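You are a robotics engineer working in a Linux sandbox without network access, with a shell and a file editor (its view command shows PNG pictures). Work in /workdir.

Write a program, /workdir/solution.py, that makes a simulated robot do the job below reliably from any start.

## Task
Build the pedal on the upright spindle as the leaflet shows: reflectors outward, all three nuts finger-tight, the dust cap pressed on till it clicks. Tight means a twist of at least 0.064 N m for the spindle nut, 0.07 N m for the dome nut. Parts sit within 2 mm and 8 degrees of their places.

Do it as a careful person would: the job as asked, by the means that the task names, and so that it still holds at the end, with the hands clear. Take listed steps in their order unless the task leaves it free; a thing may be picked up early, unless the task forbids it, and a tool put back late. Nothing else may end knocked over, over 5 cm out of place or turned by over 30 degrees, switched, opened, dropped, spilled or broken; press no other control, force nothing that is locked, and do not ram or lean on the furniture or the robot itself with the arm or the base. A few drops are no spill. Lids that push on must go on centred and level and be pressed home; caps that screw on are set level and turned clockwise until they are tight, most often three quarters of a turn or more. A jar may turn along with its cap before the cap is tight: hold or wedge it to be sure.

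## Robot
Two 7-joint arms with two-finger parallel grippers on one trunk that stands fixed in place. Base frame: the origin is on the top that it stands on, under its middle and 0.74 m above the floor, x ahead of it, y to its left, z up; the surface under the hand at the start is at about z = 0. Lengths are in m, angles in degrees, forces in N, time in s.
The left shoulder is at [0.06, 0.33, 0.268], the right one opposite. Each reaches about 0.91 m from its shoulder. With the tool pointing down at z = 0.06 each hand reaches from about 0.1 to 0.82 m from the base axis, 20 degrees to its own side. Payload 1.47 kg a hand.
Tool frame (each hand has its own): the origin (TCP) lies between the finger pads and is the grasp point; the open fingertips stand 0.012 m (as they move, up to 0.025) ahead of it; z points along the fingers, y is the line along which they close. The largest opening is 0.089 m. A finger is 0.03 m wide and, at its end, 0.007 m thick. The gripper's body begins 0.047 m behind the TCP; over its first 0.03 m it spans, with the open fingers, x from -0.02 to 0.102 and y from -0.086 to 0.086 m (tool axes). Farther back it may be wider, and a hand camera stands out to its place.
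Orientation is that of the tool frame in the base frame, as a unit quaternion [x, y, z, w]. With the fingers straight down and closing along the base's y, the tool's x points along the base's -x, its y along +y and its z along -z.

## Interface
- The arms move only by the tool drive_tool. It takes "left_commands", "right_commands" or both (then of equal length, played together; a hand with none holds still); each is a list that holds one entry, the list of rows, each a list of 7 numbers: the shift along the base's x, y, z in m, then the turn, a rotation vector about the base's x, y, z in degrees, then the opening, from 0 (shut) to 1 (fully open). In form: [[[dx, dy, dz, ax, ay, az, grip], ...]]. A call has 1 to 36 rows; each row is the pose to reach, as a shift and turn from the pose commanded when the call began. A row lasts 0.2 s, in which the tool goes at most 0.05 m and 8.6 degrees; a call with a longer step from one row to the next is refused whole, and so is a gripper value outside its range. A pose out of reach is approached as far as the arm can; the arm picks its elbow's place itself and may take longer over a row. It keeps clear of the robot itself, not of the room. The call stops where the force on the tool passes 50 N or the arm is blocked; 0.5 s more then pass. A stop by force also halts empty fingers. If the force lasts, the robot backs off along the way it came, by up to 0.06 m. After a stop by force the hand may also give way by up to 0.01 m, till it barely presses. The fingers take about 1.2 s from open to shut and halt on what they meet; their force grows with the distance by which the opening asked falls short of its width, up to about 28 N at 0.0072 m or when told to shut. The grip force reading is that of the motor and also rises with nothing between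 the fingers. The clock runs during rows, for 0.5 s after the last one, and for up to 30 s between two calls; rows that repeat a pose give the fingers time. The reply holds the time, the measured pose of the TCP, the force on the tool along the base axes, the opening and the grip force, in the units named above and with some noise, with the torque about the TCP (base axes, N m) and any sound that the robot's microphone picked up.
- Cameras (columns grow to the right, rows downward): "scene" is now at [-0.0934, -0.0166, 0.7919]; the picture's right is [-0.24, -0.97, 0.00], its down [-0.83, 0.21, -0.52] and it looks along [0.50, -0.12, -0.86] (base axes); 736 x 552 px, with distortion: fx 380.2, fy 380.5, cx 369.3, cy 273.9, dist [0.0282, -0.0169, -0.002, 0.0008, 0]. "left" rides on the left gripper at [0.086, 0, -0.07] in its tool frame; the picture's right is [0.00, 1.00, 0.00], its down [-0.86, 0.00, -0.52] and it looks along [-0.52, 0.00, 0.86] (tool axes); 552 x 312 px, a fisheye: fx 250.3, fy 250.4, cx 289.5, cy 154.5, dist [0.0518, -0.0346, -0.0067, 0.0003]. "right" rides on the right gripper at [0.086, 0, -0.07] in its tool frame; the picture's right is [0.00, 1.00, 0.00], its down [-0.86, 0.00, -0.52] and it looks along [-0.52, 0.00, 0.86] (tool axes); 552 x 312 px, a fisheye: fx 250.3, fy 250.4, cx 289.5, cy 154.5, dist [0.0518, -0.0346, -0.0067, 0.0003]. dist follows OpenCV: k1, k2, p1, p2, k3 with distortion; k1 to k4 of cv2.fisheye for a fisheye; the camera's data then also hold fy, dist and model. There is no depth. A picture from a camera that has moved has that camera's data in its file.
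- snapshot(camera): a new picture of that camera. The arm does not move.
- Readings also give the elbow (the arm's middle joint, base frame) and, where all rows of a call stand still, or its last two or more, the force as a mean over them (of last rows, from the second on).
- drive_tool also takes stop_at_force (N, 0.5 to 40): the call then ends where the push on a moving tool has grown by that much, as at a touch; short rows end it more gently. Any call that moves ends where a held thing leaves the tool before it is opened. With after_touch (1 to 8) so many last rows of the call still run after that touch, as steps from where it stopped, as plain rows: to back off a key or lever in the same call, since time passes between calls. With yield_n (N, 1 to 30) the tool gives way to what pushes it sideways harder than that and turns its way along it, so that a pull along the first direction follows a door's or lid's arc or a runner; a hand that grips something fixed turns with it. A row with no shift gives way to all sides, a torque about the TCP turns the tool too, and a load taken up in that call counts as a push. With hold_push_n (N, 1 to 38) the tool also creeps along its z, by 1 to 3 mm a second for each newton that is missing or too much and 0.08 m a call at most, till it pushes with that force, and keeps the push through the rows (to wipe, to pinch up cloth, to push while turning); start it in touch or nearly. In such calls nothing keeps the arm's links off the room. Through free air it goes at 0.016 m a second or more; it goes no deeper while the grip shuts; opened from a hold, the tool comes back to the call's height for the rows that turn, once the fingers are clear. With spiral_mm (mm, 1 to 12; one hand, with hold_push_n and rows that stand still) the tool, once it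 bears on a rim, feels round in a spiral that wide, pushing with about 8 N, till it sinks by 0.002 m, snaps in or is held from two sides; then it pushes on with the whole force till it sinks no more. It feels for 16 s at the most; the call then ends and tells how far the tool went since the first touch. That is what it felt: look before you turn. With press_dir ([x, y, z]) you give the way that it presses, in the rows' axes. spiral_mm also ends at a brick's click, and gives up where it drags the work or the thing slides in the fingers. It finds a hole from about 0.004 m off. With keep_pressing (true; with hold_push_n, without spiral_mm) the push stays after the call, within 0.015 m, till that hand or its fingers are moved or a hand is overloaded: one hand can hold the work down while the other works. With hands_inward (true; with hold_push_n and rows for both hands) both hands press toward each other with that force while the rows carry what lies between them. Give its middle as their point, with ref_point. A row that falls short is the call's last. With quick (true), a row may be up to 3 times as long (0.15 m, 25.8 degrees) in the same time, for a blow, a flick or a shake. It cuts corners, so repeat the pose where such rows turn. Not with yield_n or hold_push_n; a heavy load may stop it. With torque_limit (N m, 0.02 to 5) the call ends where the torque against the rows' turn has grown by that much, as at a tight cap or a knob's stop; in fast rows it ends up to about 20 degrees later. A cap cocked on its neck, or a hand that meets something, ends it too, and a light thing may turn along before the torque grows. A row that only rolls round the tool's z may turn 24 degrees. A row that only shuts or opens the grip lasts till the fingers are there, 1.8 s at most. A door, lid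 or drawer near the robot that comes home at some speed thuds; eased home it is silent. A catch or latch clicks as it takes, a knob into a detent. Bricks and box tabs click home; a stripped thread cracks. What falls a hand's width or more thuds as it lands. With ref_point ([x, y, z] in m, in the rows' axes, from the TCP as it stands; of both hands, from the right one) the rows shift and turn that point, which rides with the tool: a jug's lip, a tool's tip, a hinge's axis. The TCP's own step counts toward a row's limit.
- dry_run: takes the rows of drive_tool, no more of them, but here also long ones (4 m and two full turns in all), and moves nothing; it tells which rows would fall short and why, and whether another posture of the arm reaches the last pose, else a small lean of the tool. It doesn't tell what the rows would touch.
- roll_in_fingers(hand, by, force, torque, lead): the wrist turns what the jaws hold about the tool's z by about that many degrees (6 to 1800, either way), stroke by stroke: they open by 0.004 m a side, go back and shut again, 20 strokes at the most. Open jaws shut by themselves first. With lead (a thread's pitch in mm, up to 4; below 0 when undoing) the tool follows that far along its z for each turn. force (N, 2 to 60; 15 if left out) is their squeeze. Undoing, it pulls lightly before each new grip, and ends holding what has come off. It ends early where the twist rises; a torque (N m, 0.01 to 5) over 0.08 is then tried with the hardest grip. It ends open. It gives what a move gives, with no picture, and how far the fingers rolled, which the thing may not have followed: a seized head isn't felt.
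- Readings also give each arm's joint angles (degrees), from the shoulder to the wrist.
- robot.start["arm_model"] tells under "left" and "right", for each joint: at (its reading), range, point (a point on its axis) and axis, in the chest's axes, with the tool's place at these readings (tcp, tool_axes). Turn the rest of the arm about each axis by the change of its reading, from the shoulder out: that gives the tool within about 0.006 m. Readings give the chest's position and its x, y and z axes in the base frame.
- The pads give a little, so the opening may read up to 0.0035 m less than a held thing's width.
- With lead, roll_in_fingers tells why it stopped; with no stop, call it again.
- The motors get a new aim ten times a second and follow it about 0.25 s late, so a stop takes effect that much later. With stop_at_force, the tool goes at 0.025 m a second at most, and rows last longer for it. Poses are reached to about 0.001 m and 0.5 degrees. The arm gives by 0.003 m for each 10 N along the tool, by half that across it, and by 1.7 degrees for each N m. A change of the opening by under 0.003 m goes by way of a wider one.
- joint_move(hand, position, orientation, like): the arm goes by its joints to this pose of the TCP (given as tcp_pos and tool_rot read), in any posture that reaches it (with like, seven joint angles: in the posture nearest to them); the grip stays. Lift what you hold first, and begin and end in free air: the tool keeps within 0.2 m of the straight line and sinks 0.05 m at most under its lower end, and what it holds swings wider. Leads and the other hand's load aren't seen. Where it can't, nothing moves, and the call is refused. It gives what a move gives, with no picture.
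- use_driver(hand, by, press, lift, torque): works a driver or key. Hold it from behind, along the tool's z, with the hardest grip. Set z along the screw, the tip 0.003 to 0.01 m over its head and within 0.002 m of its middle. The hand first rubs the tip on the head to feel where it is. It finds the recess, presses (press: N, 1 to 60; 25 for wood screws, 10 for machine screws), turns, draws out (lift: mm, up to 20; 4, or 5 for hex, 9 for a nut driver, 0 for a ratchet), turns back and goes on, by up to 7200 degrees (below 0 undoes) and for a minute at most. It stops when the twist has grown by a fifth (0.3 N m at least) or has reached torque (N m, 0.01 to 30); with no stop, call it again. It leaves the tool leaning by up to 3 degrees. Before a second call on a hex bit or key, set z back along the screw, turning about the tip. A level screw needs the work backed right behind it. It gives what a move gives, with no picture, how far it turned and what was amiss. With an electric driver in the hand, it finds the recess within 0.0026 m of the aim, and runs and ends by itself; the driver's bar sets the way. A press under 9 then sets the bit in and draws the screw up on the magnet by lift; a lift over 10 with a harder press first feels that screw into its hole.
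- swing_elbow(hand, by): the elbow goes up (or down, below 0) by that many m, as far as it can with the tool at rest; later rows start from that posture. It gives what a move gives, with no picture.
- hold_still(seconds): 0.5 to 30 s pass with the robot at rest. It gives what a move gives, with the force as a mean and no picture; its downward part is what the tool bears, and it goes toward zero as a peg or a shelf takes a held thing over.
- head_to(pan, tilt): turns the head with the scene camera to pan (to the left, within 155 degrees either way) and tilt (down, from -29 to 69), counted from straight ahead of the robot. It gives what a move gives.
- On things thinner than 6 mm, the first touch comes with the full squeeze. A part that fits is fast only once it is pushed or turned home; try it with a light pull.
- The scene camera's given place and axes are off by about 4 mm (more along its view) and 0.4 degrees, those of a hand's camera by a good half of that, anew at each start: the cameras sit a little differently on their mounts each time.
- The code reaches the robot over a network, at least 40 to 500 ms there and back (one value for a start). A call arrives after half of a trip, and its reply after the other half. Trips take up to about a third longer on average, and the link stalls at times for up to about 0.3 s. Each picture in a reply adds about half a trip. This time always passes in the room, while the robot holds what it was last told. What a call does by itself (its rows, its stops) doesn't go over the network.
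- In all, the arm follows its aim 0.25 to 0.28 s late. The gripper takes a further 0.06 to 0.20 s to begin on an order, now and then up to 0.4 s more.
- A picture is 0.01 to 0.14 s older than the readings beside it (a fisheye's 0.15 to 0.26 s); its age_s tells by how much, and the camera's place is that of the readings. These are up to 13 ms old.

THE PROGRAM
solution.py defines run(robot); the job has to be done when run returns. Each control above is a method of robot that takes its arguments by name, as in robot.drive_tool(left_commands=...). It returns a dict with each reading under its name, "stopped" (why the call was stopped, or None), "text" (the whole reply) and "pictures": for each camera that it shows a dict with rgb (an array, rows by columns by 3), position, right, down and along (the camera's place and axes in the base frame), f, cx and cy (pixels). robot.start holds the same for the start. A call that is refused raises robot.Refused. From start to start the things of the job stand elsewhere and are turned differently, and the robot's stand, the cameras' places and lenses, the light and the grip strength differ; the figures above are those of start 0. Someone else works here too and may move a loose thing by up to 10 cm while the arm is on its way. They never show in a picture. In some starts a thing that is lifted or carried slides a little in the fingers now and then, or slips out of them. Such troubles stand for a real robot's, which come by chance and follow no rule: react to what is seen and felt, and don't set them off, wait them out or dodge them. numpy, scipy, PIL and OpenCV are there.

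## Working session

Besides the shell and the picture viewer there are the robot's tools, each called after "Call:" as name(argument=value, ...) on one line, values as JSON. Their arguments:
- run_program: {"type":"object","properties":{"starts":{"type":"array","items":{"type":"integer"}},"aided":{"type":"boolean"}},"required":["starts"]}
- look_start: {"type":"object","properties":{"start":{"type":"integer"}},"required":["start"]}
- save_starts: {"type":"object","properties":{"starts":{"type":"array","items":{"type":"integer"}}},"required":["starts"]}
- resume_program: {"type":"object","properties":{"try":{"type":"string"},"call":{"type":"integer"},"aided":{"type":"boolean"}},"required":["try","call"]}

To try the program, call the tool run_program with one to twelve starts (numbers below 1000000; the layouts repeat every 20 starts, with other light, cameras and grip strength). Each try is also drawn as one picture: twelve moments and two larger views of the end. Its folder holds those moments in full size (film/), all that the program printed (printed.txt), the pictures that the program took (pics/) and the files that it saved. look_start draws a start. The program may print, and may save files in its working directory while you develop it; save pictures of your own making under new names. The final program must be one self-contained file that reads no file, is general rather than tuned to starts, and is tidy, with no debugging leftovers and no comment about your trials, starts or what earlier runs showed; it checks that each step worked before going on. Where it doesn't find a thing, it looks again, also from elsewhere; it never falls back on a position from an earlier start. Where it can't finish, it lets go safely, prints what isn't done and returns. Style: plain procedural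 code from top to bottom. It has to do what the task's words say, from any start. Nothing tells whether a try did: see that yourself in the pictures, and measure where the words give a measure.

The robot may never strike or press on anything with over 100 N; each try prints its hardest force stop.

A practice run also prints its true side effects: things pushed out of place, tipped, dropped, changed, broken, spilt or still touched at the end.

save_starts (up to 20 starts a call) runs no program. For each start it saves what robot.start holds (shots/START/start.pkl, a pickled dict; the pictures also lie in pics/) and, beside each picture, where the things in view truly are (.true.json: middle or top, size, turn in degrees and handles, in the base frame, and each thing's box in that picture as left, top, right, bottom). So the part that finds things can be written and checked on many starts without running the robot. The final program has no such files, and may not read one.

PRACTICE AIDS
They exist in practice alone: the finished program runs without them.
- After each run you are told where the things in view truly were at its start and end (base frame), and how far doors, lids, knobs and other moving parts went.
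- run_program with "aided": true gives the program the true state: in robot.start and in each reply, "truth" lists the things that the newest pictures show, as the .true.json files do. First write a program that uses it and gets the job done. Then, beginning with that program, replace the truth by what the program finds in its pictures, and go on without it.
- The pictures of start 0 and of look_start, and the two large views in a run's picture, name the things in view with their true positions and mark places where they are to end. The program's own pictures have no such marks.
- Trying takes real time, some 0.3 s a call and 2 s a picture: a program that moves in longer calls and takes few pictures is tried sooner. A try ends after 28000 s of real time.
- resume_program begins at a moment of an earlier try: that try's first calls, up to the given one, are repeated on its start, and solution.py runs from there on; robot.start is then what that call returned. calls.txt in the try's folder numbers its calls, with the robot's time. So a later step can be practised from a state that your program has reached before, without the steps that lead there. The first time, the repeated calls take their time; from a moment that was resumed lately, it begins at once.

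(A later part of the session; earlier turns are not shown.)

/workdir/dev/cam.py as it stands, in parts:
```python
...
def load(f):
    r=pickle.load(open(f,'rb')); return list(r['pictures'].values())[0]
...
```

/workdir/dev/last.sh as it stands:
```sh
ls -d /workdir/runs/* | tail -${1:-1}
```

```bash
cd /workdir; cat $(sh dev/last.sh)/printed.txt | grep -v -E '^(servo|grip)' | sed 's/stopped in row [0-9]* (right hand): //; s/the force on the tool changed by as much as/FORCE/; s/the right tool went since the first touch/went/' | cut -c1-260 | head -75
```

```text
large
move t 19.2 [ 348.1 -130.3   87.7] F [-1.4, -0.3, 0.4] T [0.02, 0.01, 0.01] o 0.0221 27.7  
barrel
move t 43.9 [ 349.  -131.1  116.8] F [-0.8, 0.3, 1.3] T [0.02, 0.01, 0.03] o 0.0206 27.9 FORCE 
    [(' barrel', [350, -131, 83], -90.0, 1), ('bearing', [348, -130, 40], -90.0, 4)]
small
move t 65.2 [ 347.6 -131.   155.8] F [0.7, 0.1, 0.4] T [-0.01, -0.02, 0.01] o 0.0165 28.3 FORCE  
push t 82.8 [ 349.1 -129.3  145.2] F [-0.81, -0.38, 7.64] T [-0.07, 0.01, 0.01] o 0.0165 27.9  {'went': [0.0005, 0.0002, -0.0046]}
    [('bearing', [348, -129, 123], -90.0, 0)]
    [('bearing', [348, -130, 118], -90.0, 0)]
washer
move t 103.7 [ 348.9 -130.2  146. ] F [0.4, 0.8, -0.2] T [0.02, 0.04, 0.02] o 0.0153 27.7 FORCE  
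    [(' washer', [348, -130, 122], -88.0, 0), ('bearing', [348, -130, 118], -89.0, 0)]
nut
move t 121.1 [ 348.6 -129.9  154.5] F [0.0, -0.6, -0.1] T [0.01, 0.03, -0.04] o 0.013 27.7 FORCE  
    [('dle nut', [348, -130, 134], -90.0, 0)]
roll_in_fingers t 184.0 [ 347.9 -130.2  149.5] F [-0.04, 0.11, 0.17] T [0.01, 0.02, -0.02] o 0.0213 0.0  {'fingers rolled': 1200.0, 'strokes': 7}
    [('dle nut', [348, -130, 129], 150.0, 0), (' washer', [348, -130, 122], -88.0, 0), ('bearing', [348, -130, 118], -89.0, 0), (' barrel', [348, -130, 78], -89.0, 0)]
roll_in_fingers t 243.1 [ 348.6 -129.8  146.6] F [0.01, 0.09, -0.13] T [0.0, 0.01, -0.04] o 0.0209 0.1  {'fingers rolled': 760.0, 'strokes': 7}
    [('dle nut', [348, -130, 127], 67.0, 0), (' washer', [348, -130, 122], 154.0, 0), ('bearing', [348, -130, 118], -94.0, 0), (' barrel', [348, -130, 78], -93.0, 0)]
tread
move t 270.3 [ 350.7 -100.4  174.8] F [-0.1, -0.3, 1.1] T [0.02, 0.03, 0.0] o 0.0336 28.5 FORCE  
push t 276.0 [349.1 -99.4 153.4] F [-0.27, 0.12, 5.05] T [0.03, -0.01, -0.02] o 0.0336 28.1 it sank and bears again, or is held from two {'went': [-0.002, 0.0007, -0.0212]}
push t 282.6 [350.4 -97.9 145.2] F [-0.31, -0.66, 6.6] T [-0.03, 0.05, 0.05] o 0.0336 28.0 it sank and bears again, or is held from two {'went': [0.0014, 0.0014, -0.0079]}
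    [('r tread', [351, -100, 111], 91.0, 3), (' barrel', [348, -130, 78], -96.0, 1)]
    [('r tread', [351, -101, 80], 108.0, 0), (' barrel', [348, -130, 78], -96.0, 0)]
tread
move t 314.5 [ 345.8 -158.9  186.8] F [0.0, 0.2, 0.5] T [0.01, -0.01, 0.01] o 0.0243 28.2 FORCE  
push t 322.6 [ 346.1 -158.7  123. ] F [-0.16, -0.28, 2.81] T [0.02, -0.03, 0.0] o 0.0243 27.8 it sank and bears again, or is held from two {'went': [0.0008, 0.0, -0.0637]}
push t 339.8 [ 345.5 -159.5  122.1] F [-0.65, -0.32, 7.54] T [0.17, -0.17, -0.01] o 0.0243 27.9  {'went': [-0.0011, -0.0008, -0.0005]}
    [('r tread', [345, -159, 76], -97.0, 1), ('r tread', [351, -101, 81], 109.0, 1), (' barrel', [348, -130, 78], -96.0, 1)]
    [('r tread', [345, -159, 77], -97.0, 0), ('r tread', [350, -100, 80], 109.0, 0), (' barrel', [347, -130, 78], -96.0, 0)]
refl
move t 369.6 [351.7 -92.8 179.1] F [-0.8, 0.7, 0.1] T [-0.02, 0.03, 0.0] o 0.0161 27.7 FORCE  
push t 386.9 [352.1 -91.7 174.9] F [0.1, 2.63, 7.68] T [0.21, 0.05, -0.01] o 0.0161 27.6  {'went': [-0.0006, 0.0003, -0.0027]}
push t 403.7 [351.  -93.3 172.5] F [0.56, 3.62, 7.84] T [0.16, -0.17, 0.11] o 0.0161 27.9  {'went': [-0.0011, -0.0014, -0.0027]}
    [('flector', [351, -105, 134], -93.0, 30), (' barrel', [348, -131, 78], -104.0, 1)]
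    [('flector', [351, -104, 133], -84.0, 30), (' barrel', [348, -131, 78], -104.0, 0)]
refl
move t 436.0 [ 338.9 -167.   180.5] F [1.0, -1.0, 0.9] T [-0.01, -0.01, 0.0] o 0.016 27.2 FORCE  
push t 453.2 [ 337.6 -166.2  179.1] F [-0.15, 0.06, 7.8] T [-0.08, -0.07, -0.03] o 0.016 27.5  {'went': [-0.0014, 0.0013, -0.001]}
push t 470.0 [ 336.6 -165.3  178.4] F [0.09, 0.25, 8.04] T [-0.09, 0.07, 0.0] o 0.016 28.2  {'went': [-0.001, 0.0009, -0.0005]}
    [('flector', [337, -166, 137], 76.0, 3), (' barrel', [348, -130, 78], -106.0, 2)]
    [(' barrel', [349, -129, 78], -106.0, 0)]
plate
move t 497.7 [ 348.7 -130.1  142. ] F [0.2, -1.0, -0.1] T [-0.02, -0.02, 0.01] o 0.0289 28.3 FORCE  
push t 501.0 [ 349.3 -129.1  132.7] F [-2.05, -1.27, 5.25] T [-0.02, -0.03, 0.0] o 0.0289 28.0 it sank and bears again, or is held from two {'went': [-0.0001, 0.0001, -0.0091]}
    [('d plate', [349, -129, 112], -105.0, 1), (' barrel', [349, -129, 78], -106.0, 0)]
    [('d plate', [349, -130, 112], -105.0, 1), (' barrel', [349, -129, 78], -106.0, 0)]
dome
move t 530.5 [ 356.2 -101.7  142.6] F [0.0, 1.6, 1.6] T [0.05, -0.02, -0.02] o 0.011 27.8  
    [('ome nut', [356, -102, 122], -16.0, 0), (' barrel', [348, -130, 78], -106.0, 0)]
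roll_in_fingers t 545.8 [ 357.9 -102.3  142.5] F [0.18, 2.11, 0.25] T [0.05, -0.01, 0.05] o 0.0179 0.0 the twist at the wrist rose to the torque asked for {'fingers rolled': 83.0, 'strokes': 2}
    [('ome nut', [359, -105, 122], -118.0, 1), (' barrel', [348, -130, 78], -114.0, 1)]
    [('ome nut', [358, -103, 121], -116.0, 0), (' barrel', [347, -130, 78], -112.0, 0)]
dome
move t 565.1 [ 366.1 -158.1  165.9] F [0.7, -0.7, -0.1] T [0.02, 0.0, -0.01] o 0.0 20.9 the held thing left the tool; the commanded {'heard': 'thud'}
move t 574.5 [ 338.5 -157.4  143. ] F [-0.8, -0.2, 0.1] T [0.02, -0.03, -0.01] o 0.0 20.9  
    [('ome nut', [358, -103, 121], -116.0, 0), ('ome nut', [401, -155, 7], -124.0, 0), (' barrel', [347, -130, 78], -112.0, 0)]
roll_in_fingers t 576.7 [ 338.5 -157.3  143.1] F [0.07, -0.09, 0.08] T [-0.02, 0.04, 0.02] o 0.0 20.9 the jaws are shut, and hold nothing {'fingers rolled': 0.0, 'strokes': 0}
    [('ome nut', [358, -103, 121], -116.0, 0), ('ome nut', [401, -155, 7], -124.0, 0), (' barrel', [347, -130, 78], -112.0, 0)]
    [('ome nut', [358, -103, 121], -116.0, 0), ('ome nut', [401, -155, 7], -124.0, 0), (' barrel', [347, -130, 78], -112.0, 0)]
cap
move t 603.1 [ 348.1 -130.6  147.7] F [-0.3, 0.0, 0.1] T [-0.01, 0.01, 0.0] o 0.0248 28.0 FORCE  
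    [('ust cap', [348, -130, 127], 38.0, 0)]
push t 605.8 [ 349.3 -128.4  143.6] F [-6.8, -4.4, 21.03] T [-0.07, 0.24, 0.0] o 0.0248 27.7  {'heard': 'snap'}
    [('ust cap', [349, -129, 126], 37.0, 1)]
move t 611.9 [ 348.2 -130.   160.9] F [-0.3, -0.9, 0.9] T [-0.02, 0.02, 0.01] o 0.0 21.8 FORCE  
push t 614.6 [ 349.3 -128.7  159.2] F [-6.1, -5.47, 25.96] T [-0.29, 0.21, -0.05] o 0.0 21.9  {'heard': 'snap'}
    [('ust cap', [349, -129, 126], 28.0, 1)]
```

```bash
cd /workdir; ls; ls dev runs; cat dev/base.py
```

```text
dev
pics
runs
shots
solution.py
start0
dev:
ba.py
base.py
cal0.npy
cam.py
crop.py
e1.py
e10.py
e2.py
e3.py
e4.py
e5.py
e6.py
e7.py
e8.py
e9.py
fit.py
last.sh
m_parts.py
m_stand.py
mont.py
stand0.json
t1.py
t2.py
t3.py

runs:
002_start0
003_start0
004_start0
005_start0
006_start0
007_start0
008_start0
009_start0
010_start0
011_start0
012_start0
013_start0
import numpy as np, cv2, pickle
from scipy.spatial.transform import Rotation as Rot
DOWN = np.diag([-1.0, 1.0, -1.0])
CAM_T = np.array([0.086, 0, -0.07])
S = {}
def rz(a): return Rot.from_euler('z', a, degrees=True).as_matrix()
def ry(a): return Rot.from_euler('y', a, degrees=True).as_matrix()
def rx(a): return Rot.from_euler('x', a, degrees=True).as_matrix()
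def init(robot):
    S['robot']=robot; S['r']=robot.start; S['n']=0
    S['grip']={h:min(1,robot.start[h+'_opening']/0.089) for h in ('left','right')}
    S['cmd']={h:pose(h) for h in ('left','right')}
def pose(h):
    r=S['r']; return np.array(r[h+'_tcp_pos']), Rot.from_quat(r[h+'_tool_rot']).as_matrix()
def rep(tag,h):
    r=S['r']
    print(tag,'t',r['time_s'],np.round(np.array(r[h+'_tcp_pos'])*1000,1),'F',r.get(h+'_mean force',r[h+'_ft_force']),'T',r[h+'_wrist_torque'],'o',r[h+'_opening'],r[h+'_gripper_force'],(r['stopped'] or '')[:75],
      {k:v for k,v in r.items() if not k.startswith(('left','right','chest','head','text','time','truth','pict','stopped'))} or '')
def move(h,p=None,R=None,grip=None,step=0.04,ang=8,hold=1,quiet=True,**kw):
    p0,R0=S['cmd'][h]
    p=p0 if p is None else np.array(p,float); R=R0 if R is None else R
    if grip is not None: S['grip'][h]=grip
    d=p-p0; rv=Rot.from_matrix(R@R0.T).as_rotvec(degrees=True)
    n=int(max(1,np.ceil(np.linalg.norm(d)/step),np.ceil(np.linalg.norm(rv)/ang)))
    rows=[[*map(float,d*k/n),*map(float,rv*k/n),S['grip'][h]] for k in range(1,n+1)]
    rows+= [rows[-1]]*hold
    r=S['r']=S['robot'].drive_tool(**{h+'_commands':[rows[:36]]},**kw)
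    S['cmd'][h]=(p,R)
    if r['stopped'] or 'hold_push_n' in kw or 'yield_n' in kw: S['cmd'][h]=pose(h); quiet=False
    if not quiet: rep('move',h)
    return r
def snap(c,name=None):
    r=S['robot'].snapshot(camera=c)
    if name: pickle.dump(r,open(name+'.pkl','wb'))
    return r
def look(h,target,dist,yaw=0,tilt=0,off=0,name=None,safe=0.2):
    R=rz(yaw)@ry(-tilt)@DOWN
    a=np.radians(31.2-off)
    along=R@np.array([-np.sin(a),0,np.cos(a)])
    c=np.array(target)-dist*along
    p=c-R@CAM_T
    p0,R0=S['cmd'][h]
    if p0[2]<safe-0.002: move(h,[p0[0],p0[1],safe],hold=0)
    move(h,[p[0],p[1],max(safe,p[2])],R,hold=2)
    if p[2]<safe: move(h,p,R,step=0.03,hold=2)
    snap(h,name)
def tip(o): 
    return 0.025-0.013*(max(o-0.012,0)/0.077)**2.2
def servo(h,p,R=None,tol=0.0003,n=8,zt=0.0006):
    p=np.array(p,float)
    move(h,p,R,hold=0,step=0.02)
    for k in range(n):
        e=p-pose(h)[0]
        if np.hypot(*e[:2])<tol and abs(e[2])<zt: break
        move(h,S['cmd'][h][0]+0.6*e,hold=0)
    print('servo',k,np.round((p-pose(h)[0])*1000,1))
def goto(h,p,R,safe=0.19,grip=None):
    p0,R0=S['cmd'][h]
    if p0[2]<safe-0.002: move(h,[p0[0],p0[1],safe],hold=0,step=0.03)
    move(h,[p[0],p[1],safe],R,hold=0,grip=grip)
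    move(h,p,R,step=0.03,hold=0)
def grip(h,w):
    move(h,grip=w/0.089,hold=0); rep('grip %.1f'%(w*1000),h)
def rel(h,d,**kw):
    return move(h,S['cmd'][h][0]+np.array(d),**kw)
def truth(name):
    print('   ',[ (t['centre'],t['yaw'],t['tilt']) for t in S['r'].get('truth',[]) if t['name']==name])
def call(name,h,**kw):
    S['r']=getattr(S['robot'],name)(hand=h,**kw); S['cmd'][h]=pose(h); rep(name,h); S['grip'][h]=S['r'][h+'_opening']/0.089

def T(name,near=None):
    c=[t for t in S['r'].get('truth',[]) if t['name']==name]
    if near is not None: c.sort(key=lambda t:np.linalg.norm(np.array(t['centre'][:2])-near[:2]))
    return c[0] if c else None
def tr(*names):
    print('   ',[(n[-7:],[round(v*1000) for v in t['centre']],t['yaw'],t['tilt']) for n in names for t in S['r'].get('truth',[]) if t['name']==n and np.linalg.norm(np.array(t['centre'][:2])-SP)<0.06])
def push(h,n=8,rows=5,**kw):
    r=S['r']=S['robot'].drive_tool(**{h+'_commands':[[[0,0,0,0,0,0,S['grip'][h]]]*rows]},hold_push_n=n,**kw)
    S['cmd'][h]=pose(h); rep('push',h)
def insert(h,xy,zc,zend,R,sp=2,n=8,f=4):
    """zc: TCP height at first contact"""
    servo(h,[*xy,zc+0.003],R,tol=0.0005,n=4,zt=0.002)
    r=move(h,[*S['cmd'][h][0][:2],zend],step=0.004,stop_at_force=f,quiet=False)
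    for k in range(2):
        if pose(h)[0][2]<zend+0.003: break
        push(h,n,spiral_mm=sp)
```

```bash
cd /workdir; cat dev/cam.py dev/fit.py dev/m_stand.py dev/m_parts.py
```

```text
import numpy as np, cv2, pickle
from scipy.spatial.transform import Rotation as Rot
def load(f):
    r=pickle.load(open(f,'rb')); return list(r['pictures'].values())[0]
def campose(p,cal=np.zeros(6)):
    R=np.array([p['right'],p['down'],p['along']]).T
    u,_,vt=np.linalg.svd(R); R=u@vt
    return p['position']+R@cal[:3], R@Rot.from_rotvec(cal[3:6]).as_matrix()
def proj(p,X,cal=np.zeros(6)):
    c,R=campose(p,cal); q=(np.asarray(X)-c)@R
    r=np.hypot(q[...,0],q[...,1]); t=np.arctan2(r,q[...,2]); k=p['dist']; t2=t*t
    s=t*(1+t2*(k[0]+t2*(k[1]+t2*(k[2]+t2*k[3]))))/np.maximum(r,1e-12)
    return np.stack([p['f']*s*q[...,0]+p['cx'],p['fy']*s*q[...,1]+p['cy']],-1)
def ray(p,uv,cal=np.zeros(6)):
    c,R=campose(p,cal); uv=np.asarray(uv,float)
    x=(uv[...,0]-p['cx'])/p['f']; y=(uv[...,1]-p['cy'])/p['fy']; d=np.maximum(np.hypot(x,y),1e-9); t=d.copy(); k=p['dist']
    for _ in range(12):
        t2=t*t; t=d/(1+t2*(k[0]+t2*(k[1]+t2*(k[2]+t2*k[3]))))
    v=np.stack([np.sin(t)*x/d,np.sin(t)*y/d,np.cos(t)],-1)
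    return c,v@R.T
def ortho(p,x0,x1,y0,y1,z,res,cal=np.zeros(6)):
    xs=np.arange(x1,x0,-res); ys=np.arange(y1,y0,-res)
    X=np.stack([*np.meshgrid(xs,ys,indexing='ij'),np.full((len(xs),len(ys)),z)],-1)
    uv=proj(p,X,cal).astype('float32')
    return cv2.remap(p['rgb'],uv[...,0],uv[...,1],cv2.INTER_CUBIC)
import sys; sys.path.insert(0,'/workdir/dev')
from cam import *
from scipy.optimize import least_squares
from PIL import Image
import os
GAM=float(os.environ.get('GAM',2.2))
def rz(a): return Rot.from_euler('z', a, degrees=True).as_matrix()
def circle(d,x=0,y=0,n=40,ph=0):
    a=np.arange(n)*2*np.pi/n+np.radians(ph); return np.c_[x+d/2*np.cos(a),y+d/2*np.sin(a)]
def rect(a,b,x=0,y=0): return np.array([[-a,-b],[a,-b],[a,b],[-a,b]])/2+[x,y]
def hexa(af,x=0,y=0,ph=0): return circle(af/np.cos(np.pi/6),x,y,6,ph)
def prism(poly,z0,z1,use='tbs',top=None,k=None,kz=8,crease=False):
    n=len(poly); top=poly if top is None else top
    e=np.roll(poly,-1,0)-poly; e=e/np.linalg.norm(e,axis=1)[:,None]
    N=np.c_[e[:,1],-e[:,0],np.zeros(n)]; T=np.c_[e,np.zeros(n)]; up=np.array([0,0,1.])
    m=k or (1 if n>20 else 8); out=[]
    def add(A,B,m,*v):
        s=((np.arange(m)+.5)/m)[:,None,None]
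        out.append(np.stack(np.broadcast_arrays(A*(1-s)+B*s,*v),2).reshape(-1,4,3))
    lo=np.c_[poly,np.full(n,z0)]; hi=np.c_[top,np.full(n,z1)]
    if 't' in use: add(hi,np.roll(hi,-1,0),m,T,N,up)
    if 'b' in use: add(lo,np.roll(lo,-1,0),m,T,N,-up)
    if 's' in use: add(lo,hi,kz,up,np.roll(N,1,0),N)
    E=np.vstack(out)
    if crease: E[:,1]*=2
    return E
def solid(poly,z0,z1):
    e=np.roll(poly,-1,0)-poly; e=e/np.linalg.norm(e,axis=1)[:,None]
    N=np.c_[e[:,1],-e[:,0],0*e[:,0]]
    return np.vstack([np.c_[N,(N[:,:2]*poly).sum(1)],[0,0,1,z1],[0,0,-1,-z0]])
def visible(E,solids,c,crease=True):
    v=c-E[:,0]; v/=np.linalg.norm(v,axis=1)[:,None]
    a=(E[:,2]*v).sum(1); b=(E[:,3]*v).sum(1)
    ok=(a*b<0)|((a>0)&(b>0)&((E[:,2]*E[:,3]).sum(1)<0.8)&(np.linalg.norm(E[:,1],axis=1)>1.5))
    for s in solids:
        num=s[:,3]-0.15-E[:,0]@s[:,:3].T; den=v@s[:,:3].T
        t=num/np.where(np.abs(den)<1e-9,1e-9,den)
        lo=np.where(den<0,t,0).max(1); hi=np.where(den>=0,t,1e9).min(1)
        ok&=~(hi>np.maximum(lo,0))
    return ok
def search(p,uv,nrm,L):
    if 'fl' not in p: p['fl']=cv2.GaussianBlur((p['rgb'].astype('float32')/150)**GAM*150/GAM,(0,0),0.5)
    s=np.arange(-L-1,L+1.01,0.25)
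    q=(uv[:,None]+nrm[:,None]*s[None,:,None]).astype('float32')
    t=np.c_[-nrm[:,1],nrm[:,0]].astype('float32')[:,None]
    I=sum(cv2.remap(p['fl'],q[...,0]+o*t[...,0],q[...,1]+o*t[...,1],cv2.INTER_CUBIC) for o in (-.8,0,.8))/3
    g=np.linalg.norm(I[:,4:]-I[:,:-4],axis=2); s=s[2:-2]
    pk=np.zeros_like(g,bool); pk[:,1:-1]=(g[:,1:-1]>=g[:,:-2])&(g[:,1:-1]>=g[:,2:])
    i=np.clip((g*pk*np.exp(-(s/L)**2)).argmax(1),1,len(s)-2); r=np.arange(len(g))
    a,b,c=g[r,i-1],g[r,i],g[r,i+1]
    return s[i]+0.125*np.clip((a-c)/np.minimum(a-2*b+c,-1e-6),-2,2), b*pk[r,i]
def fit(P,model,x0,free,Ls=(5,3,2,1.5,1.5),gmin=3,verbose=True):
    """model(x)->(E,solids,cal) in mm, world"""
    x=dict(x0)
    for L in Ls:
        E,so,cal=model(x); obs=[]
        for p in P:
            c,_=campose(p,cal); ok=np.where(visible(E,so,c*1000))[0]
            uv=proj(p,E[ok,0]/1000,cal); d=proj(p,(E[ok,0]+0.1*E[ok,1])/1000,cal)-uv
            n=np.c_[d[:,1],-d[:,0]]/np.linalg.norm(d,axis=1)[:,None]
            inside=(uv[:,0]>30)&(uv[:,0]<530)&(uv[:,1]>4)&(uv[:,1]<308)&~((uv[:,1]>190)&(np.abs(uv[:,0]-289)>75))
            if inside.sum()<1: obs.append(None); continue
            ok,uv,n=ok[inside],uv[inside],n[inside]
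            s,g=search(p,uv,n,L); m=g>gmin
            obs.append((ok[m],(uv+n*s[:,None])[m],n[m],np.sqrt(np.minimum(g[m],30)/30)))
        def res(v,sep=False):
            E,_,cal=model({**x,**dict(zip(free,v))})
            o=[((proj(p,E[ob[0],0]/1000,cal)-ob[1])*ob[2]).sum(1)*ob[3] for p,ob in zip(P,obs) if ob is not None]
            return o if sep else np.concatenate(o)
        r=least_squares(res,[x[k] for k in free],loss='cauchy',f_scale=max(0.25,L/8),max_nfev=8)
        x.update(zip(free,map(float,r.x)))
    if verbose: print({k:round(x[k],2) for k in free},'n',len(r.fun),'med',np.round([np.median(np.abs(o)) if len(o) else 0 for o in res(r.x,True)],2))
    return x
def show(P,model,x,out,sc=4,cols=3,size=(130,130),centre=None):
    E,so,cal=model(x); ims=[]
    for p in P:
        c,_=campose(p,cal); ok=visible(E,so,c*1000); uv=proj(p,E[ok,0]/1000,cal)
        m=(uv.min(0)+uv.max(0))/2 if centre is None else proj(p,np.array(centre)/1000,cal)
        o=m-np.array(size)/2
        M=np.array([[sc,0,-o[0]*sc],[0,sc,-o[1]*sc]])
        im=cv2.warpAffine(((p['rgb']/255.)**0.7*255).astype('uint8'),M,(size[0]*sc,size[1]*sc),flags=cv2.INTER_CUBIC)
        for q in (uv-o)*sc: cv2.circle(im,(int(q[0]*16),int(q[1]*16)),14,(255,0,0),-1,cv2.LINE_AA,4)
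        ims.append(im[::-1,::-1])
    while len(ims)%cols: ims.append(ims[0]*0)
    Image.fromarray(np.vstack([np.hstack(ims[i:i+cols]) for i in range(0,len(ims),cols)])).save(out)
def place(E,so,t,R):
    E=E@R.T; E[:,0]+=t
    return E,[np.c_[s[:,:3]@R.T,s[:,3]+s[:,:3]@R.T@t] for s in so]
def getcal(x): return np.array([x['c0']/1000,x['c1']/1000,x['c2']/1000,*np.radians([x['c3'],x['c4'],x['c5']])])
import sys; sys.path.insert(0,'/workdir/dev')
from fit import *
import glob,json
P=[load(f) for f in sorted(glob.glob('runs/005_start0/c*.pkl'))]
cal=np.load('dev/cal0.npy')
x=dict(x=349,y=-130,z0=0,yaw=0,a=70,b=90,h=6,ba=28,bb=36,bh=22,bx=25,by=35,af=10,hh=10,ph=0,cd=18,cz=36,sd=8,top=131,**{f'c{i}':v for i,v in enumerate([*cal[:3]*1000,*np.degrees(cal[3:])])})
def model(x):
    E=[prism(rect(x['a'],x['b']),x['z0'],x['h'],'tb',k=20)]
    so=[solid(rect(x['a'],x['b']),0,x['h']),solid(rect(x['ba'],x['bb']),0,x['bh']),solid(circle(x['sd'],n=16),0,x['top']),solid(circle(x['cd'],n=16),x['cz']-3,x['cz'])]
    for i in(-1,1):
        for j in(-1,1): E.append(prism(hexa(x['af'],i*x['bx'],j*x['by'],x['ph']),x['h'],x['hh'],'t',k=3,crease=True))
    E+=[prism(circle(x['cd']),x['cz']-3,x['cz'],'t',crease=True),prism(circle(x['sd']),50,x['top']-12,'s',kz=30),prism(circle(x['sd']-1.5),50,x['top'],'t')]
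    return (*place(np.vstack(E),so,np.array([x['x'],x['y'],0]),rz(x['yaw'])),getcal(x))
if __name__=='__main__':
    x['c2']=-1
    x=fit(P,model,x,['x','y','yaw']+[f'c{i}' for i in range(6)],Ls=(4,3,2))
    x=fit(P,model,x,[k for k in x if k not in('ba','bb','bh','z0')],Ls=(2,2,1.5,1.5))
    x=fit(P,model,x,[k for k in x if k not in('ba','bb','bh')],Ls=(1.5,1.5))
    json.dump(x,open('dev/stand0.json','w'))
    show([P[i] for i in (1,7,10,14,16,18)],model,x,'pics/a.png',sc=2,size=(200,280))
import sys; sys.path.insert(0,'/workdir/dev')
from fit import *
import glob,json
cal=getcal(json.load(open('dev/stand0.json')))
C=[load(f) for f in sorted(glob.glob('runs/005_start0/c*.pkl'))]
D={f.split('/')[-1][:-4]:load(f) for f in glob.glob('runs/003_start0/*.pkl')}
def near(X,n=8):
    A=C+list(D.values()); out=[]
    for p in A:
        u=proj(p,np.array(X)/1000,cal)
        if 60<u[0]<500 and 15<u[1]<290 and not(u[1]>170 and abs(u[0]-289)>70): out.append((np.linalg.norm(p['position']*1000-X),id(p),p))
    return [o[2] for o in sorted(out)[:n]]
def W(x,E,so): return (*place(np.vstack(E),so,np.array([x['x'],x['y'],x.get('z',0)]),rz(x.get('yaw',0))),cal)
def barrel(x):
    E=[prism(rect(x['a'],x['b']),x['f0'],x['f1'],'tb',k=20),prism(circle(x['d']),x['f1'],x['h'],'ts',kz=20),prism(circle(x['pd'])[::-1],0,x['h'],'t',crease=True)]
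    so=[solid(rect(x['a'],x['b']),x['f0'],x['f1']),solid(circle(x['d'],n=16),0,x['h']-1)]
    for s in(-1,1): E+=[prism(circle(x['rd'],s*x['rx']),x['f1']+3,x['rh']-3,'s',kz=30),prism(circle(x['rd']-1,s*x['rx']),0,x['rh'],'t')]
    return W(x,E,so)
def treadpoly(x):
    a=x['a']/2;b=x['b']/2;c=1.2
    return np.array([[-a+c,-b],[a-c,-b],[a,-b+c],[a,-x['m']/2],[x['s1'],-x['m']/2],[x['s1'],-x['w']/2],[x['s0'],-x['w']/2],[x['s0'],x['w']/2],[x['s1'],x['w']/2],[x['s1'],x['m']/2],[a,x['m']/2],[a,b-c],[a-c,b],[-a+c,b],[-a,b-c],[-a,-b+c]])
def tread(x):
    E=[prism(treadpoly(x),0,x['h'],'t',crease=True,k=4),prism(rect(x['a'],x['b']),0,x['h'],'b'),prism(circle(x['hd'],x['hx'])[::-1],0,x['h'],'t',crease=True)]
    return W(x,E,[solid(rect(x['a'],x['b']),0,x['h'])])
def plate(x):
    E=[prism(rect(x['a'],x['b']),x['h']-2,x['h'],'tb',k=20),prism(circle(x['d'])[::-1],0,x['h'],'t',crease=True)]
    for s in(-1,1): E+=[prism(circle(x['rd'],s*x['rx'])[::-1],0,x['h'],'t',crease=True)]
    return W(x,E,[])
def ring(x):
    return W(x,[prism(circle(x['d']),0,x['h'],'t',crease=True),prism(circle(x['di'])[::-1],0,x['h'],'t',crease=True)],[])
def refl(x):
    return W(x,[prism(rect(x['a'],x['b']),25,x['h'],'ts',kz=20)],[])
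def cap(x):
    return W(x,[prism(circle(x['d']),0,x['h'],'tbs')],[])
if __name__=='__main__':
  ims=[]
  for name,m,x,c,fix in [
    ('barrel',barrel,dict(x=420,y=25,yaw=90,a=86,b=29,f0=17,f1=19.5,d=22,h=93,pd=17,rd=4,rx=30,rh=90),[420,25,50],()),
    ('tread1',tread,dict(x=453,y=-128,yaw=159,a=24,b=24,h=62,m=13,s1=10,s0=6.5,w=17,hd=5.5,hx=0),[453,-128,50],()),
    ('tread2',tread,dict(x=486,y=-225,yaw=-55,a=24,b=24,h=62,m=13,s1=10,s0=6.5,w=17,hd=5.5,hx=0),[486,-225,50],()),
    ('plate',plate,dict(x=295,y=-258,yaw=-87,a=86,b=29,h=20.5,d=22.5,rd=5,rx=30),[295,-258,20],()),
    ('large',ring,dict(x=286,y=59,h=28,d=22,di=10),[286,59,25],()),
    ('small',ring,dict(x=286,y=-9,h=27,d=16,di=8),[286,-9,25],()),
    ('washer',ring,dict(x=346,y=59,h=24,d=15,di=8),[346,59,25],()),
    ('refl',refl,dict(x=347,y=-223,yaw=3,h=71,a=3,b=16),[347,-223,50],()),
    ('cap',cap,dict(x=240,y=-89,h=18,d=25),[240,-89,10],()),
    ]:
    P=near(np.array(c)); print(name)
    x=fit(P,m,x,[k for k in('x','y','yaw') if k in x],Ls=(5,3),verbose=False)
    x=fit(P,m,x,list(x),Ls=(4,3,2,1.5))
    if name in('barrel','tread1'): show(P[:3],m,x,f'pics/{name}.png',sc=2,size=(230,230))
```

```bash
cd /workdir; cat dev/e9.py; cat dev/mont.py dev/crop.py dev/last.sh
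```

```text
SP=np.array([0.3483,-0.1301])
def pick(h,P,z,R,w,safe=0.19):
    goto(h,[*P,z+0.025],R,grip=(w+0.012)/0.089,safe=safe)
    servo(h,[*P,z],tol=0.0004,n=5)
    grip(h,0)
    return pose(h)[0]-[*P,z]
def yawR(a): return rz((a+320)%360-320)@DOWN
def turn(h,R,p=None):
    move(h,p,rz(-140)@DOWN,hold=0); move(h,R=R,hold=0)
def side_dir(h,side):
    snap(h); b=T('pedal barrel')['yaw']; a=b if side<0 else b+180
    return a,np.array([np.cos(np.radians(a)),np.sin(np.radians(a))])
def run(robot):
    init(robot)
    move('left',[0.3,0.3,0.35],DOWN)
    h='right'
    move(h,[0.35,-0.125,0.3],DOWN)
    R=DOWN
    print('large'); pick(h,[0.2863,0.0592],0.046,R,0.022)
    goto(h,[*SP,0.165],R); insert(h,SP,0.155,0.088,R); grip(h,0.03); 
    print('barrel'); R=rz(-90)@DOWN
    pick(h,[0.420,0.0248],0.085,R,0.022)
    goto(h,[*SP,0.215],R,safe=0.22); insert(h,SP,0.206,0.114,R); grip(h,0.03); snap(h); tr('pedal barrel','large bearing'); 
    print('small'); R=DOWN
    pick(h,[0.2863,-0.0092],0.0475,R,0.016)
    goto(h,[*SP,0.165],R); insert(h,SP,0.158,0.143,R); snap(h); tr('small bearing'); grip(h,0.022); tr('small bearing')
    print('washer')
    pick(h,[0.3463,0.0594],0.0445,R,0.015)
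    goto(h,[*SP,0.165],R); insert(h,SP,0.154,0.144,R); grip(h,0.021); snap(h); tr('brass washer','small bearing')
    print('nut')
    pick(h,[0.3463,-0.0092],0.047,R,0.015)
    goto(h,[*SP,0.165],R); insert(h,SP,0.156,0.154,R); snap(h); tr('spindle nut')
    for k in range(2):
        call('roll_in_fingers',h,by=1800,lead=1.25,force=15,torque=0.12); tr('spindle nut','brass washer','small bearing','pedal barrel')
        if S['r']['stopped']: break
    goto(h,[*SP,0.19],rz(-90)@DOWN); snap(h); 
    for P,yaw,side in (([0.4532,-0.1282],159.3,1),([0.4863,-0.2254],-55,-1)):
        print('tread')
        turn(h,yawR(yaw-180)); pick(h,P,0.066,yawR(yaw-180),0.024); rel(h,[0,0,0.135])
        turn(h,yawR(90*side-180),[*(SP+[0,0.029*side]),0.2]); a,u=side_dir(h,side)
        insert(h,SP+0.029*u,0.184,0.112,yawR(a-180)); snap(h); tr('rubber tread','pedal barrel')
        grip(h,0.032); tr('rubber tread','pedal barrel'); rel(h,[0,0,0.09])
    for P,side in (([0.3473,-0.2233],1),([0.3503,-0.2872],-1)):
        print('refl')
        turn(h,yawR(3)); pick(h,P,0.083,yawR(3),0.016); rel(h,[0,0,0.12])
        turn(h,yawR(90*side-180),[*(SP+[0,0.0375*side]),0.2]); a,u=side_dir(h,side)
        insert(h,SP+0.0375*u,0.1815,0.135,yawR(a-180)); snap(h); tr('amber reflector','pedal barrel')
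        grip(h,0.024); snap(h); tr('amber reflector','pedal barrel'); rel(h,[0,0,0.07])
    print('plate')
    turn(h,yawR(-87)); pick(h,[0.2953,-0.258],0.040,yawR(-87),0.029); rel(h,[0,0,0.14])
    move(h,[*SP,0.17]); a,u=side_dir(h,1)
    insert(h,SP,0.1415,0.131,yawR(a-180)); snap(h); tr('pedal end plate','pedal barrel')
    grip(h,0.036); snap(h); tr('pedal end plate','pedal barrel'); rel(h,[0,0,0.06])
    for P,yaw,side in (([0.362,-0.359],98,1),([0.501,-0.139],-40,-1)):
        print('dome')
        y=(yaw+90+30)%60-30
        turn(h,yawR(y)); pick(h,P,0.0275,yawR(y),0.013); rel(h,[0,0,0.14])
        turn(h,yawR(90*side-180),[*(SP+[0,0.029*side]),0.165]); a,u=side_dir(h,side)
        insert(h,SP+0.029*u,0.145,0.142,yawR(a-180)); snap(h); tr('dome nut','pedal barrel')
        for k in range(3):
            call('roll_in_fingers',h,by=1200,lead=0.8,force=15,torque=0.12); tr('dome nut','pedal barrel')
            if S['r']['stopped']: break
        rel(h,[0,0,0.05]); snap(h); tr('dome nut','pedal barrel')
    print('cap')
    turn(h,yawR(-90)); pick(h,[0.2402,-0.0888],0.031,yawR(-90),0.025); rel(h,[0,0,0.14])
    move(h,[*SP,0.17]); a,u=side_dir(h,1)
    insert(h,SP,0.152,0.147,yawR(a-180)); snap(h); tr('dust cap')
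    push(h,25,rows=10);  tr('dust cap')
    grip(h,0.035); rel(h,[0,0,0.04]); grip(h,0.0); rel(h,[0,0,-0.03],stop_at_force=4,quiet=False); push(h,30,rows=10); tr('dust cap')
    rel(h,[0,0,0.04],grip=1)
    for yaw in (0,-90): look(h,[*SP,0.09],0.16,yaw,25,8,'end%d'%yaw)
import sys,numpy as np
from PIL import Image,ImageDraw
# mont.py out cols scale rot files...
out,cols,sc,rot=sys.argv[1],int(sys.argv[2]),float(sys.argv[3]),int(sys.argv[4])
ims=[]
for f in sys.argv[5:]:
    im=Image.open(f).convert('RGB')
    if rot: im=im.rotate(180)
    im=im.resize((int(im.width*sc),int(im.height*sc)),Image.LANCZOS)
    ImageDraw.Draw(im).text((2,2),f.split('/')[-1],fill=(255,255,0))
    ims.append(im)
w=max(i.width for i in ims);h=max(i.height for i in ims)
M=Image.new('RGB',(w*cols,h*((len(ims)+cols-1)//cols)))
for k,i in enumerate(ims): M.paste(i,(w*(k%cols),h*(k//cols)))
M.save(out)
import sys,pickle,numpy as np
from PIL import Image,ImageDraw
# crop.py out cols scale x0 y0 x1 y1 files
out,cols,sc=sys.argv[1],int(sys.argv[2]),float(sys.argv[3])
box=tuple(map(int,sys.argv[4:8]))
ims=[]
for f in sys.argv[8:]:
    if f.endswith('pkl'):
        r=pickle.load(open(f,'rb')); im=Image.fromarray(list(r['pictures'].values())[0]['rgb'])
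    else: im=Image.open(f).convert('RGB')
    im=im.crop(box)
    a=np.asarray(im)/255.; im=Image.fromarray((a**0.65*255).astype('uint8'))
    im=im.resize((int(im.width*sc),int(im.height*sc)),Image.BICUBIC).rotate(180)
    ImageDraw.Draw(im).text((2,2),f.split('/')[-1],fill=(255,255,0))
    ims.append(im)
w=max(i.width for i in ims);h=max(i.height for i in ims)
M=Image.new('RGB',(w*cols,h*((len(ims)+cols-1)//cols)))
for k,i in enumerate(ims): M.paste(i,(w*(k%cols),h*(k//cols)))
M.save(out)
ls -d /workdir/runs/* | tail -${1:-1}
```

View /workdir/start0/pics/000_scene.png

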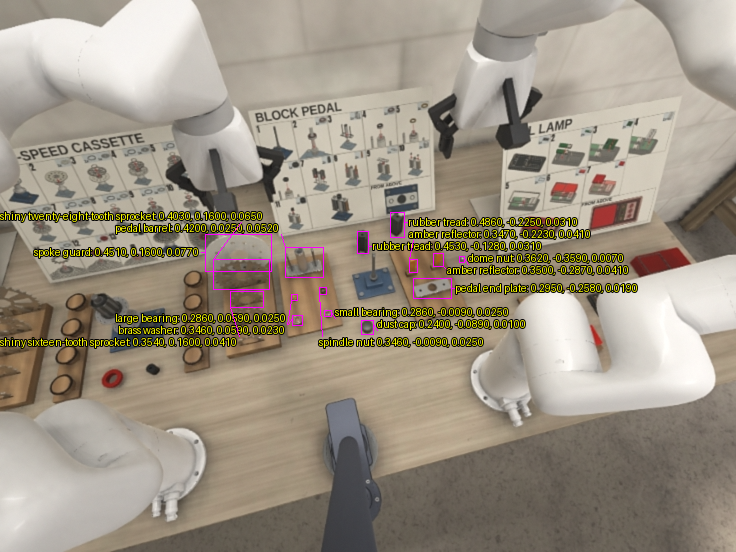

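```bash
cd /workdir; ls shots/0 shots/0/pics runs/013_start0 | head -80; python -c "
import json
d=json.load(open('shots/0/pics/000_scene.true.json'))
print(type(d))
for t in (d if isinstance(d,list) else d.get('things',d)): print(t)
" | cut -c1-260
```

```text
runs/013_start0:
calls.txt
end-90.pkl
end0.pkl
film
film.png
pics
printed.txt
solution.py

shots/0:
pics
start.pkl

shots/0/pics:
000_left.json
000_left.png
000_left.true.json
000_right.json
000_right.png
000_right.true.json
000_scene.json
000_scene.png
000_scene.true.json
<class 'dict'>
{'name': 'large bearing', 'centre': [0.286, 0.059, 0.025], 'size': [0.022, 0.022, 0.006], 'yaw': -90.0, 'tilt': 0, 'foot_top_z': [0.022, 0.028], 'box': [292, 315, 302, 325]}
{'name': 'pedal barrel', 'centre': [0.42, 0.025, 0.052], 'size': [0.086, 0.029, 0.083], 'yaw': -90.0, 'tilt': 0, 'foot_top_z': [0.01, 0.093], 'box': [285, 247, 323, 277]}
{'name': 'small bearing', 'centre': [0.286, -0.009, 0.025], 'size': [0.016, 0.016, 0.005], 'yaw': -90.0, 'tilt': 0, 'foot_top_z': [0.022, 0.027], 'box': [324, 310, 331, 316]}
{'name': 'brass washer', 'centre': [0.346, 0.059, 0.023], 'size': [0.015, 0.015, 0.002], 'yaw': -90.0, 'tilt': 0, 'foot_top_z': [0.022, 0.024], 'box': [291, 294, 297, 300]}
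{'name': 'pedal end plate', 'centre': [0.295, -0.258, 0.019], 'size': [0.086, 0.029, 0.002], 'yaw': -87.0, 'tilt': 0, 'foot_top_z': [0.018, 0.021], 'box': [413, 278, 451, 298]}
{'name': 'rubber tread', 'centre': [0.486, -0.225, 0.031], 'size': [0.024, 0.024, 0.062], 'yaw': -55.0, 'tilt': 0, 'foot_top_z': [0.0, 0.062], 'box': [390, 212, 404, 237]}
{'name': 'amber reflector', 'centre': [0.35, -0.287, 0.041], 'size': [0.003, 0.016, 0.061], 'yaw': 3.0, 'tilt': 0, 'foot_top_z': [0.01, 0.071], 'box': [433, 253, 443, 266]}
{'name': 'rubber tread', 'centre': [0.453, -0.128, 0.031], 'size': [0.024, 0.024, 0.062], 'yaw': 159.0, 'tilt': 0, 'foot_top_z': [0.0, 0.062], 'box': [357, 231, 368, 253]}
{'name': 'amber reflector', 'centre': [0.347, -0.223, 0.041], 'size': [0.003, 0.016, 0.061], 'yaw': 3.0, 'tilt': 0, 'foot_top_z': [0.01, 0.071], 'box': [409, 259, 417, 272]}
{'name': 'spindle nut', 'centre': [0.346, -0.009, 0.025], 'size': [0.013, 0.015, 0.006], 'yaw': -90.0, 'tilt': 0, 'foot_top_z': [0.022, 0.028], 'box': [319, 287, 326, 294]}
{'name': 'dust cap', 'centre': [0.24, -0.089, 0.01], 'size': [0.025, 0.025, 0.02], 'yaw': 60.0, 'tilt': 0, 'foot_top_z': [0.0, 0.02], 'box': [361, 320, 373, 334]}
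{'name': 'dome nut', 'centre': [0.362, -0.359, 0.007], 'size': [0.011, 0.013, 0.013], 'yaw': 98.0, 'tilt': 0, 'foot_top_z': [0.0, 0.013], 'box': [459, 256, 464, 262]}
{'name': 'dome nut', 'centre': [0.501, -0.139, 0.007], 'size': [0.011, 0.013, 0.013], 'yaw': -40.0, 'tilt': 0, 'foot_top_z': [0.0, 0.013]}
{'name': 'spoke guard', 'centre': [0.451, 0.16, 0.077], 'size': [0.142, 0.142, 0.002], 'yaw': -90.0, 'tilt': 88, 'foot_top_z': [0.006, 0.148], 'box': [205, 234, 271, 271]}
{'name': 'shiny twenty-eight-tooth sprocket', 'centre': [0.403, 0.16, 0.065], 'size': [0.117, 0.117, 0.002], 'yaw': -90.0, 'tilt': 88, 'foot_top_z': [0.006, 0.123], 'box': [213, 259, 269, 289]}
{'name': 'shiny sixteen-tooth sprocket', 'centre': [0.354, 0.16, 0.041], 'size': [0.069, 0.069, 0.002], 'yaw': -90.0, 'tilt': 88, 'foot_top_z': [0.006, 0.075], 'box': [230, 291, 263, 307]}
```

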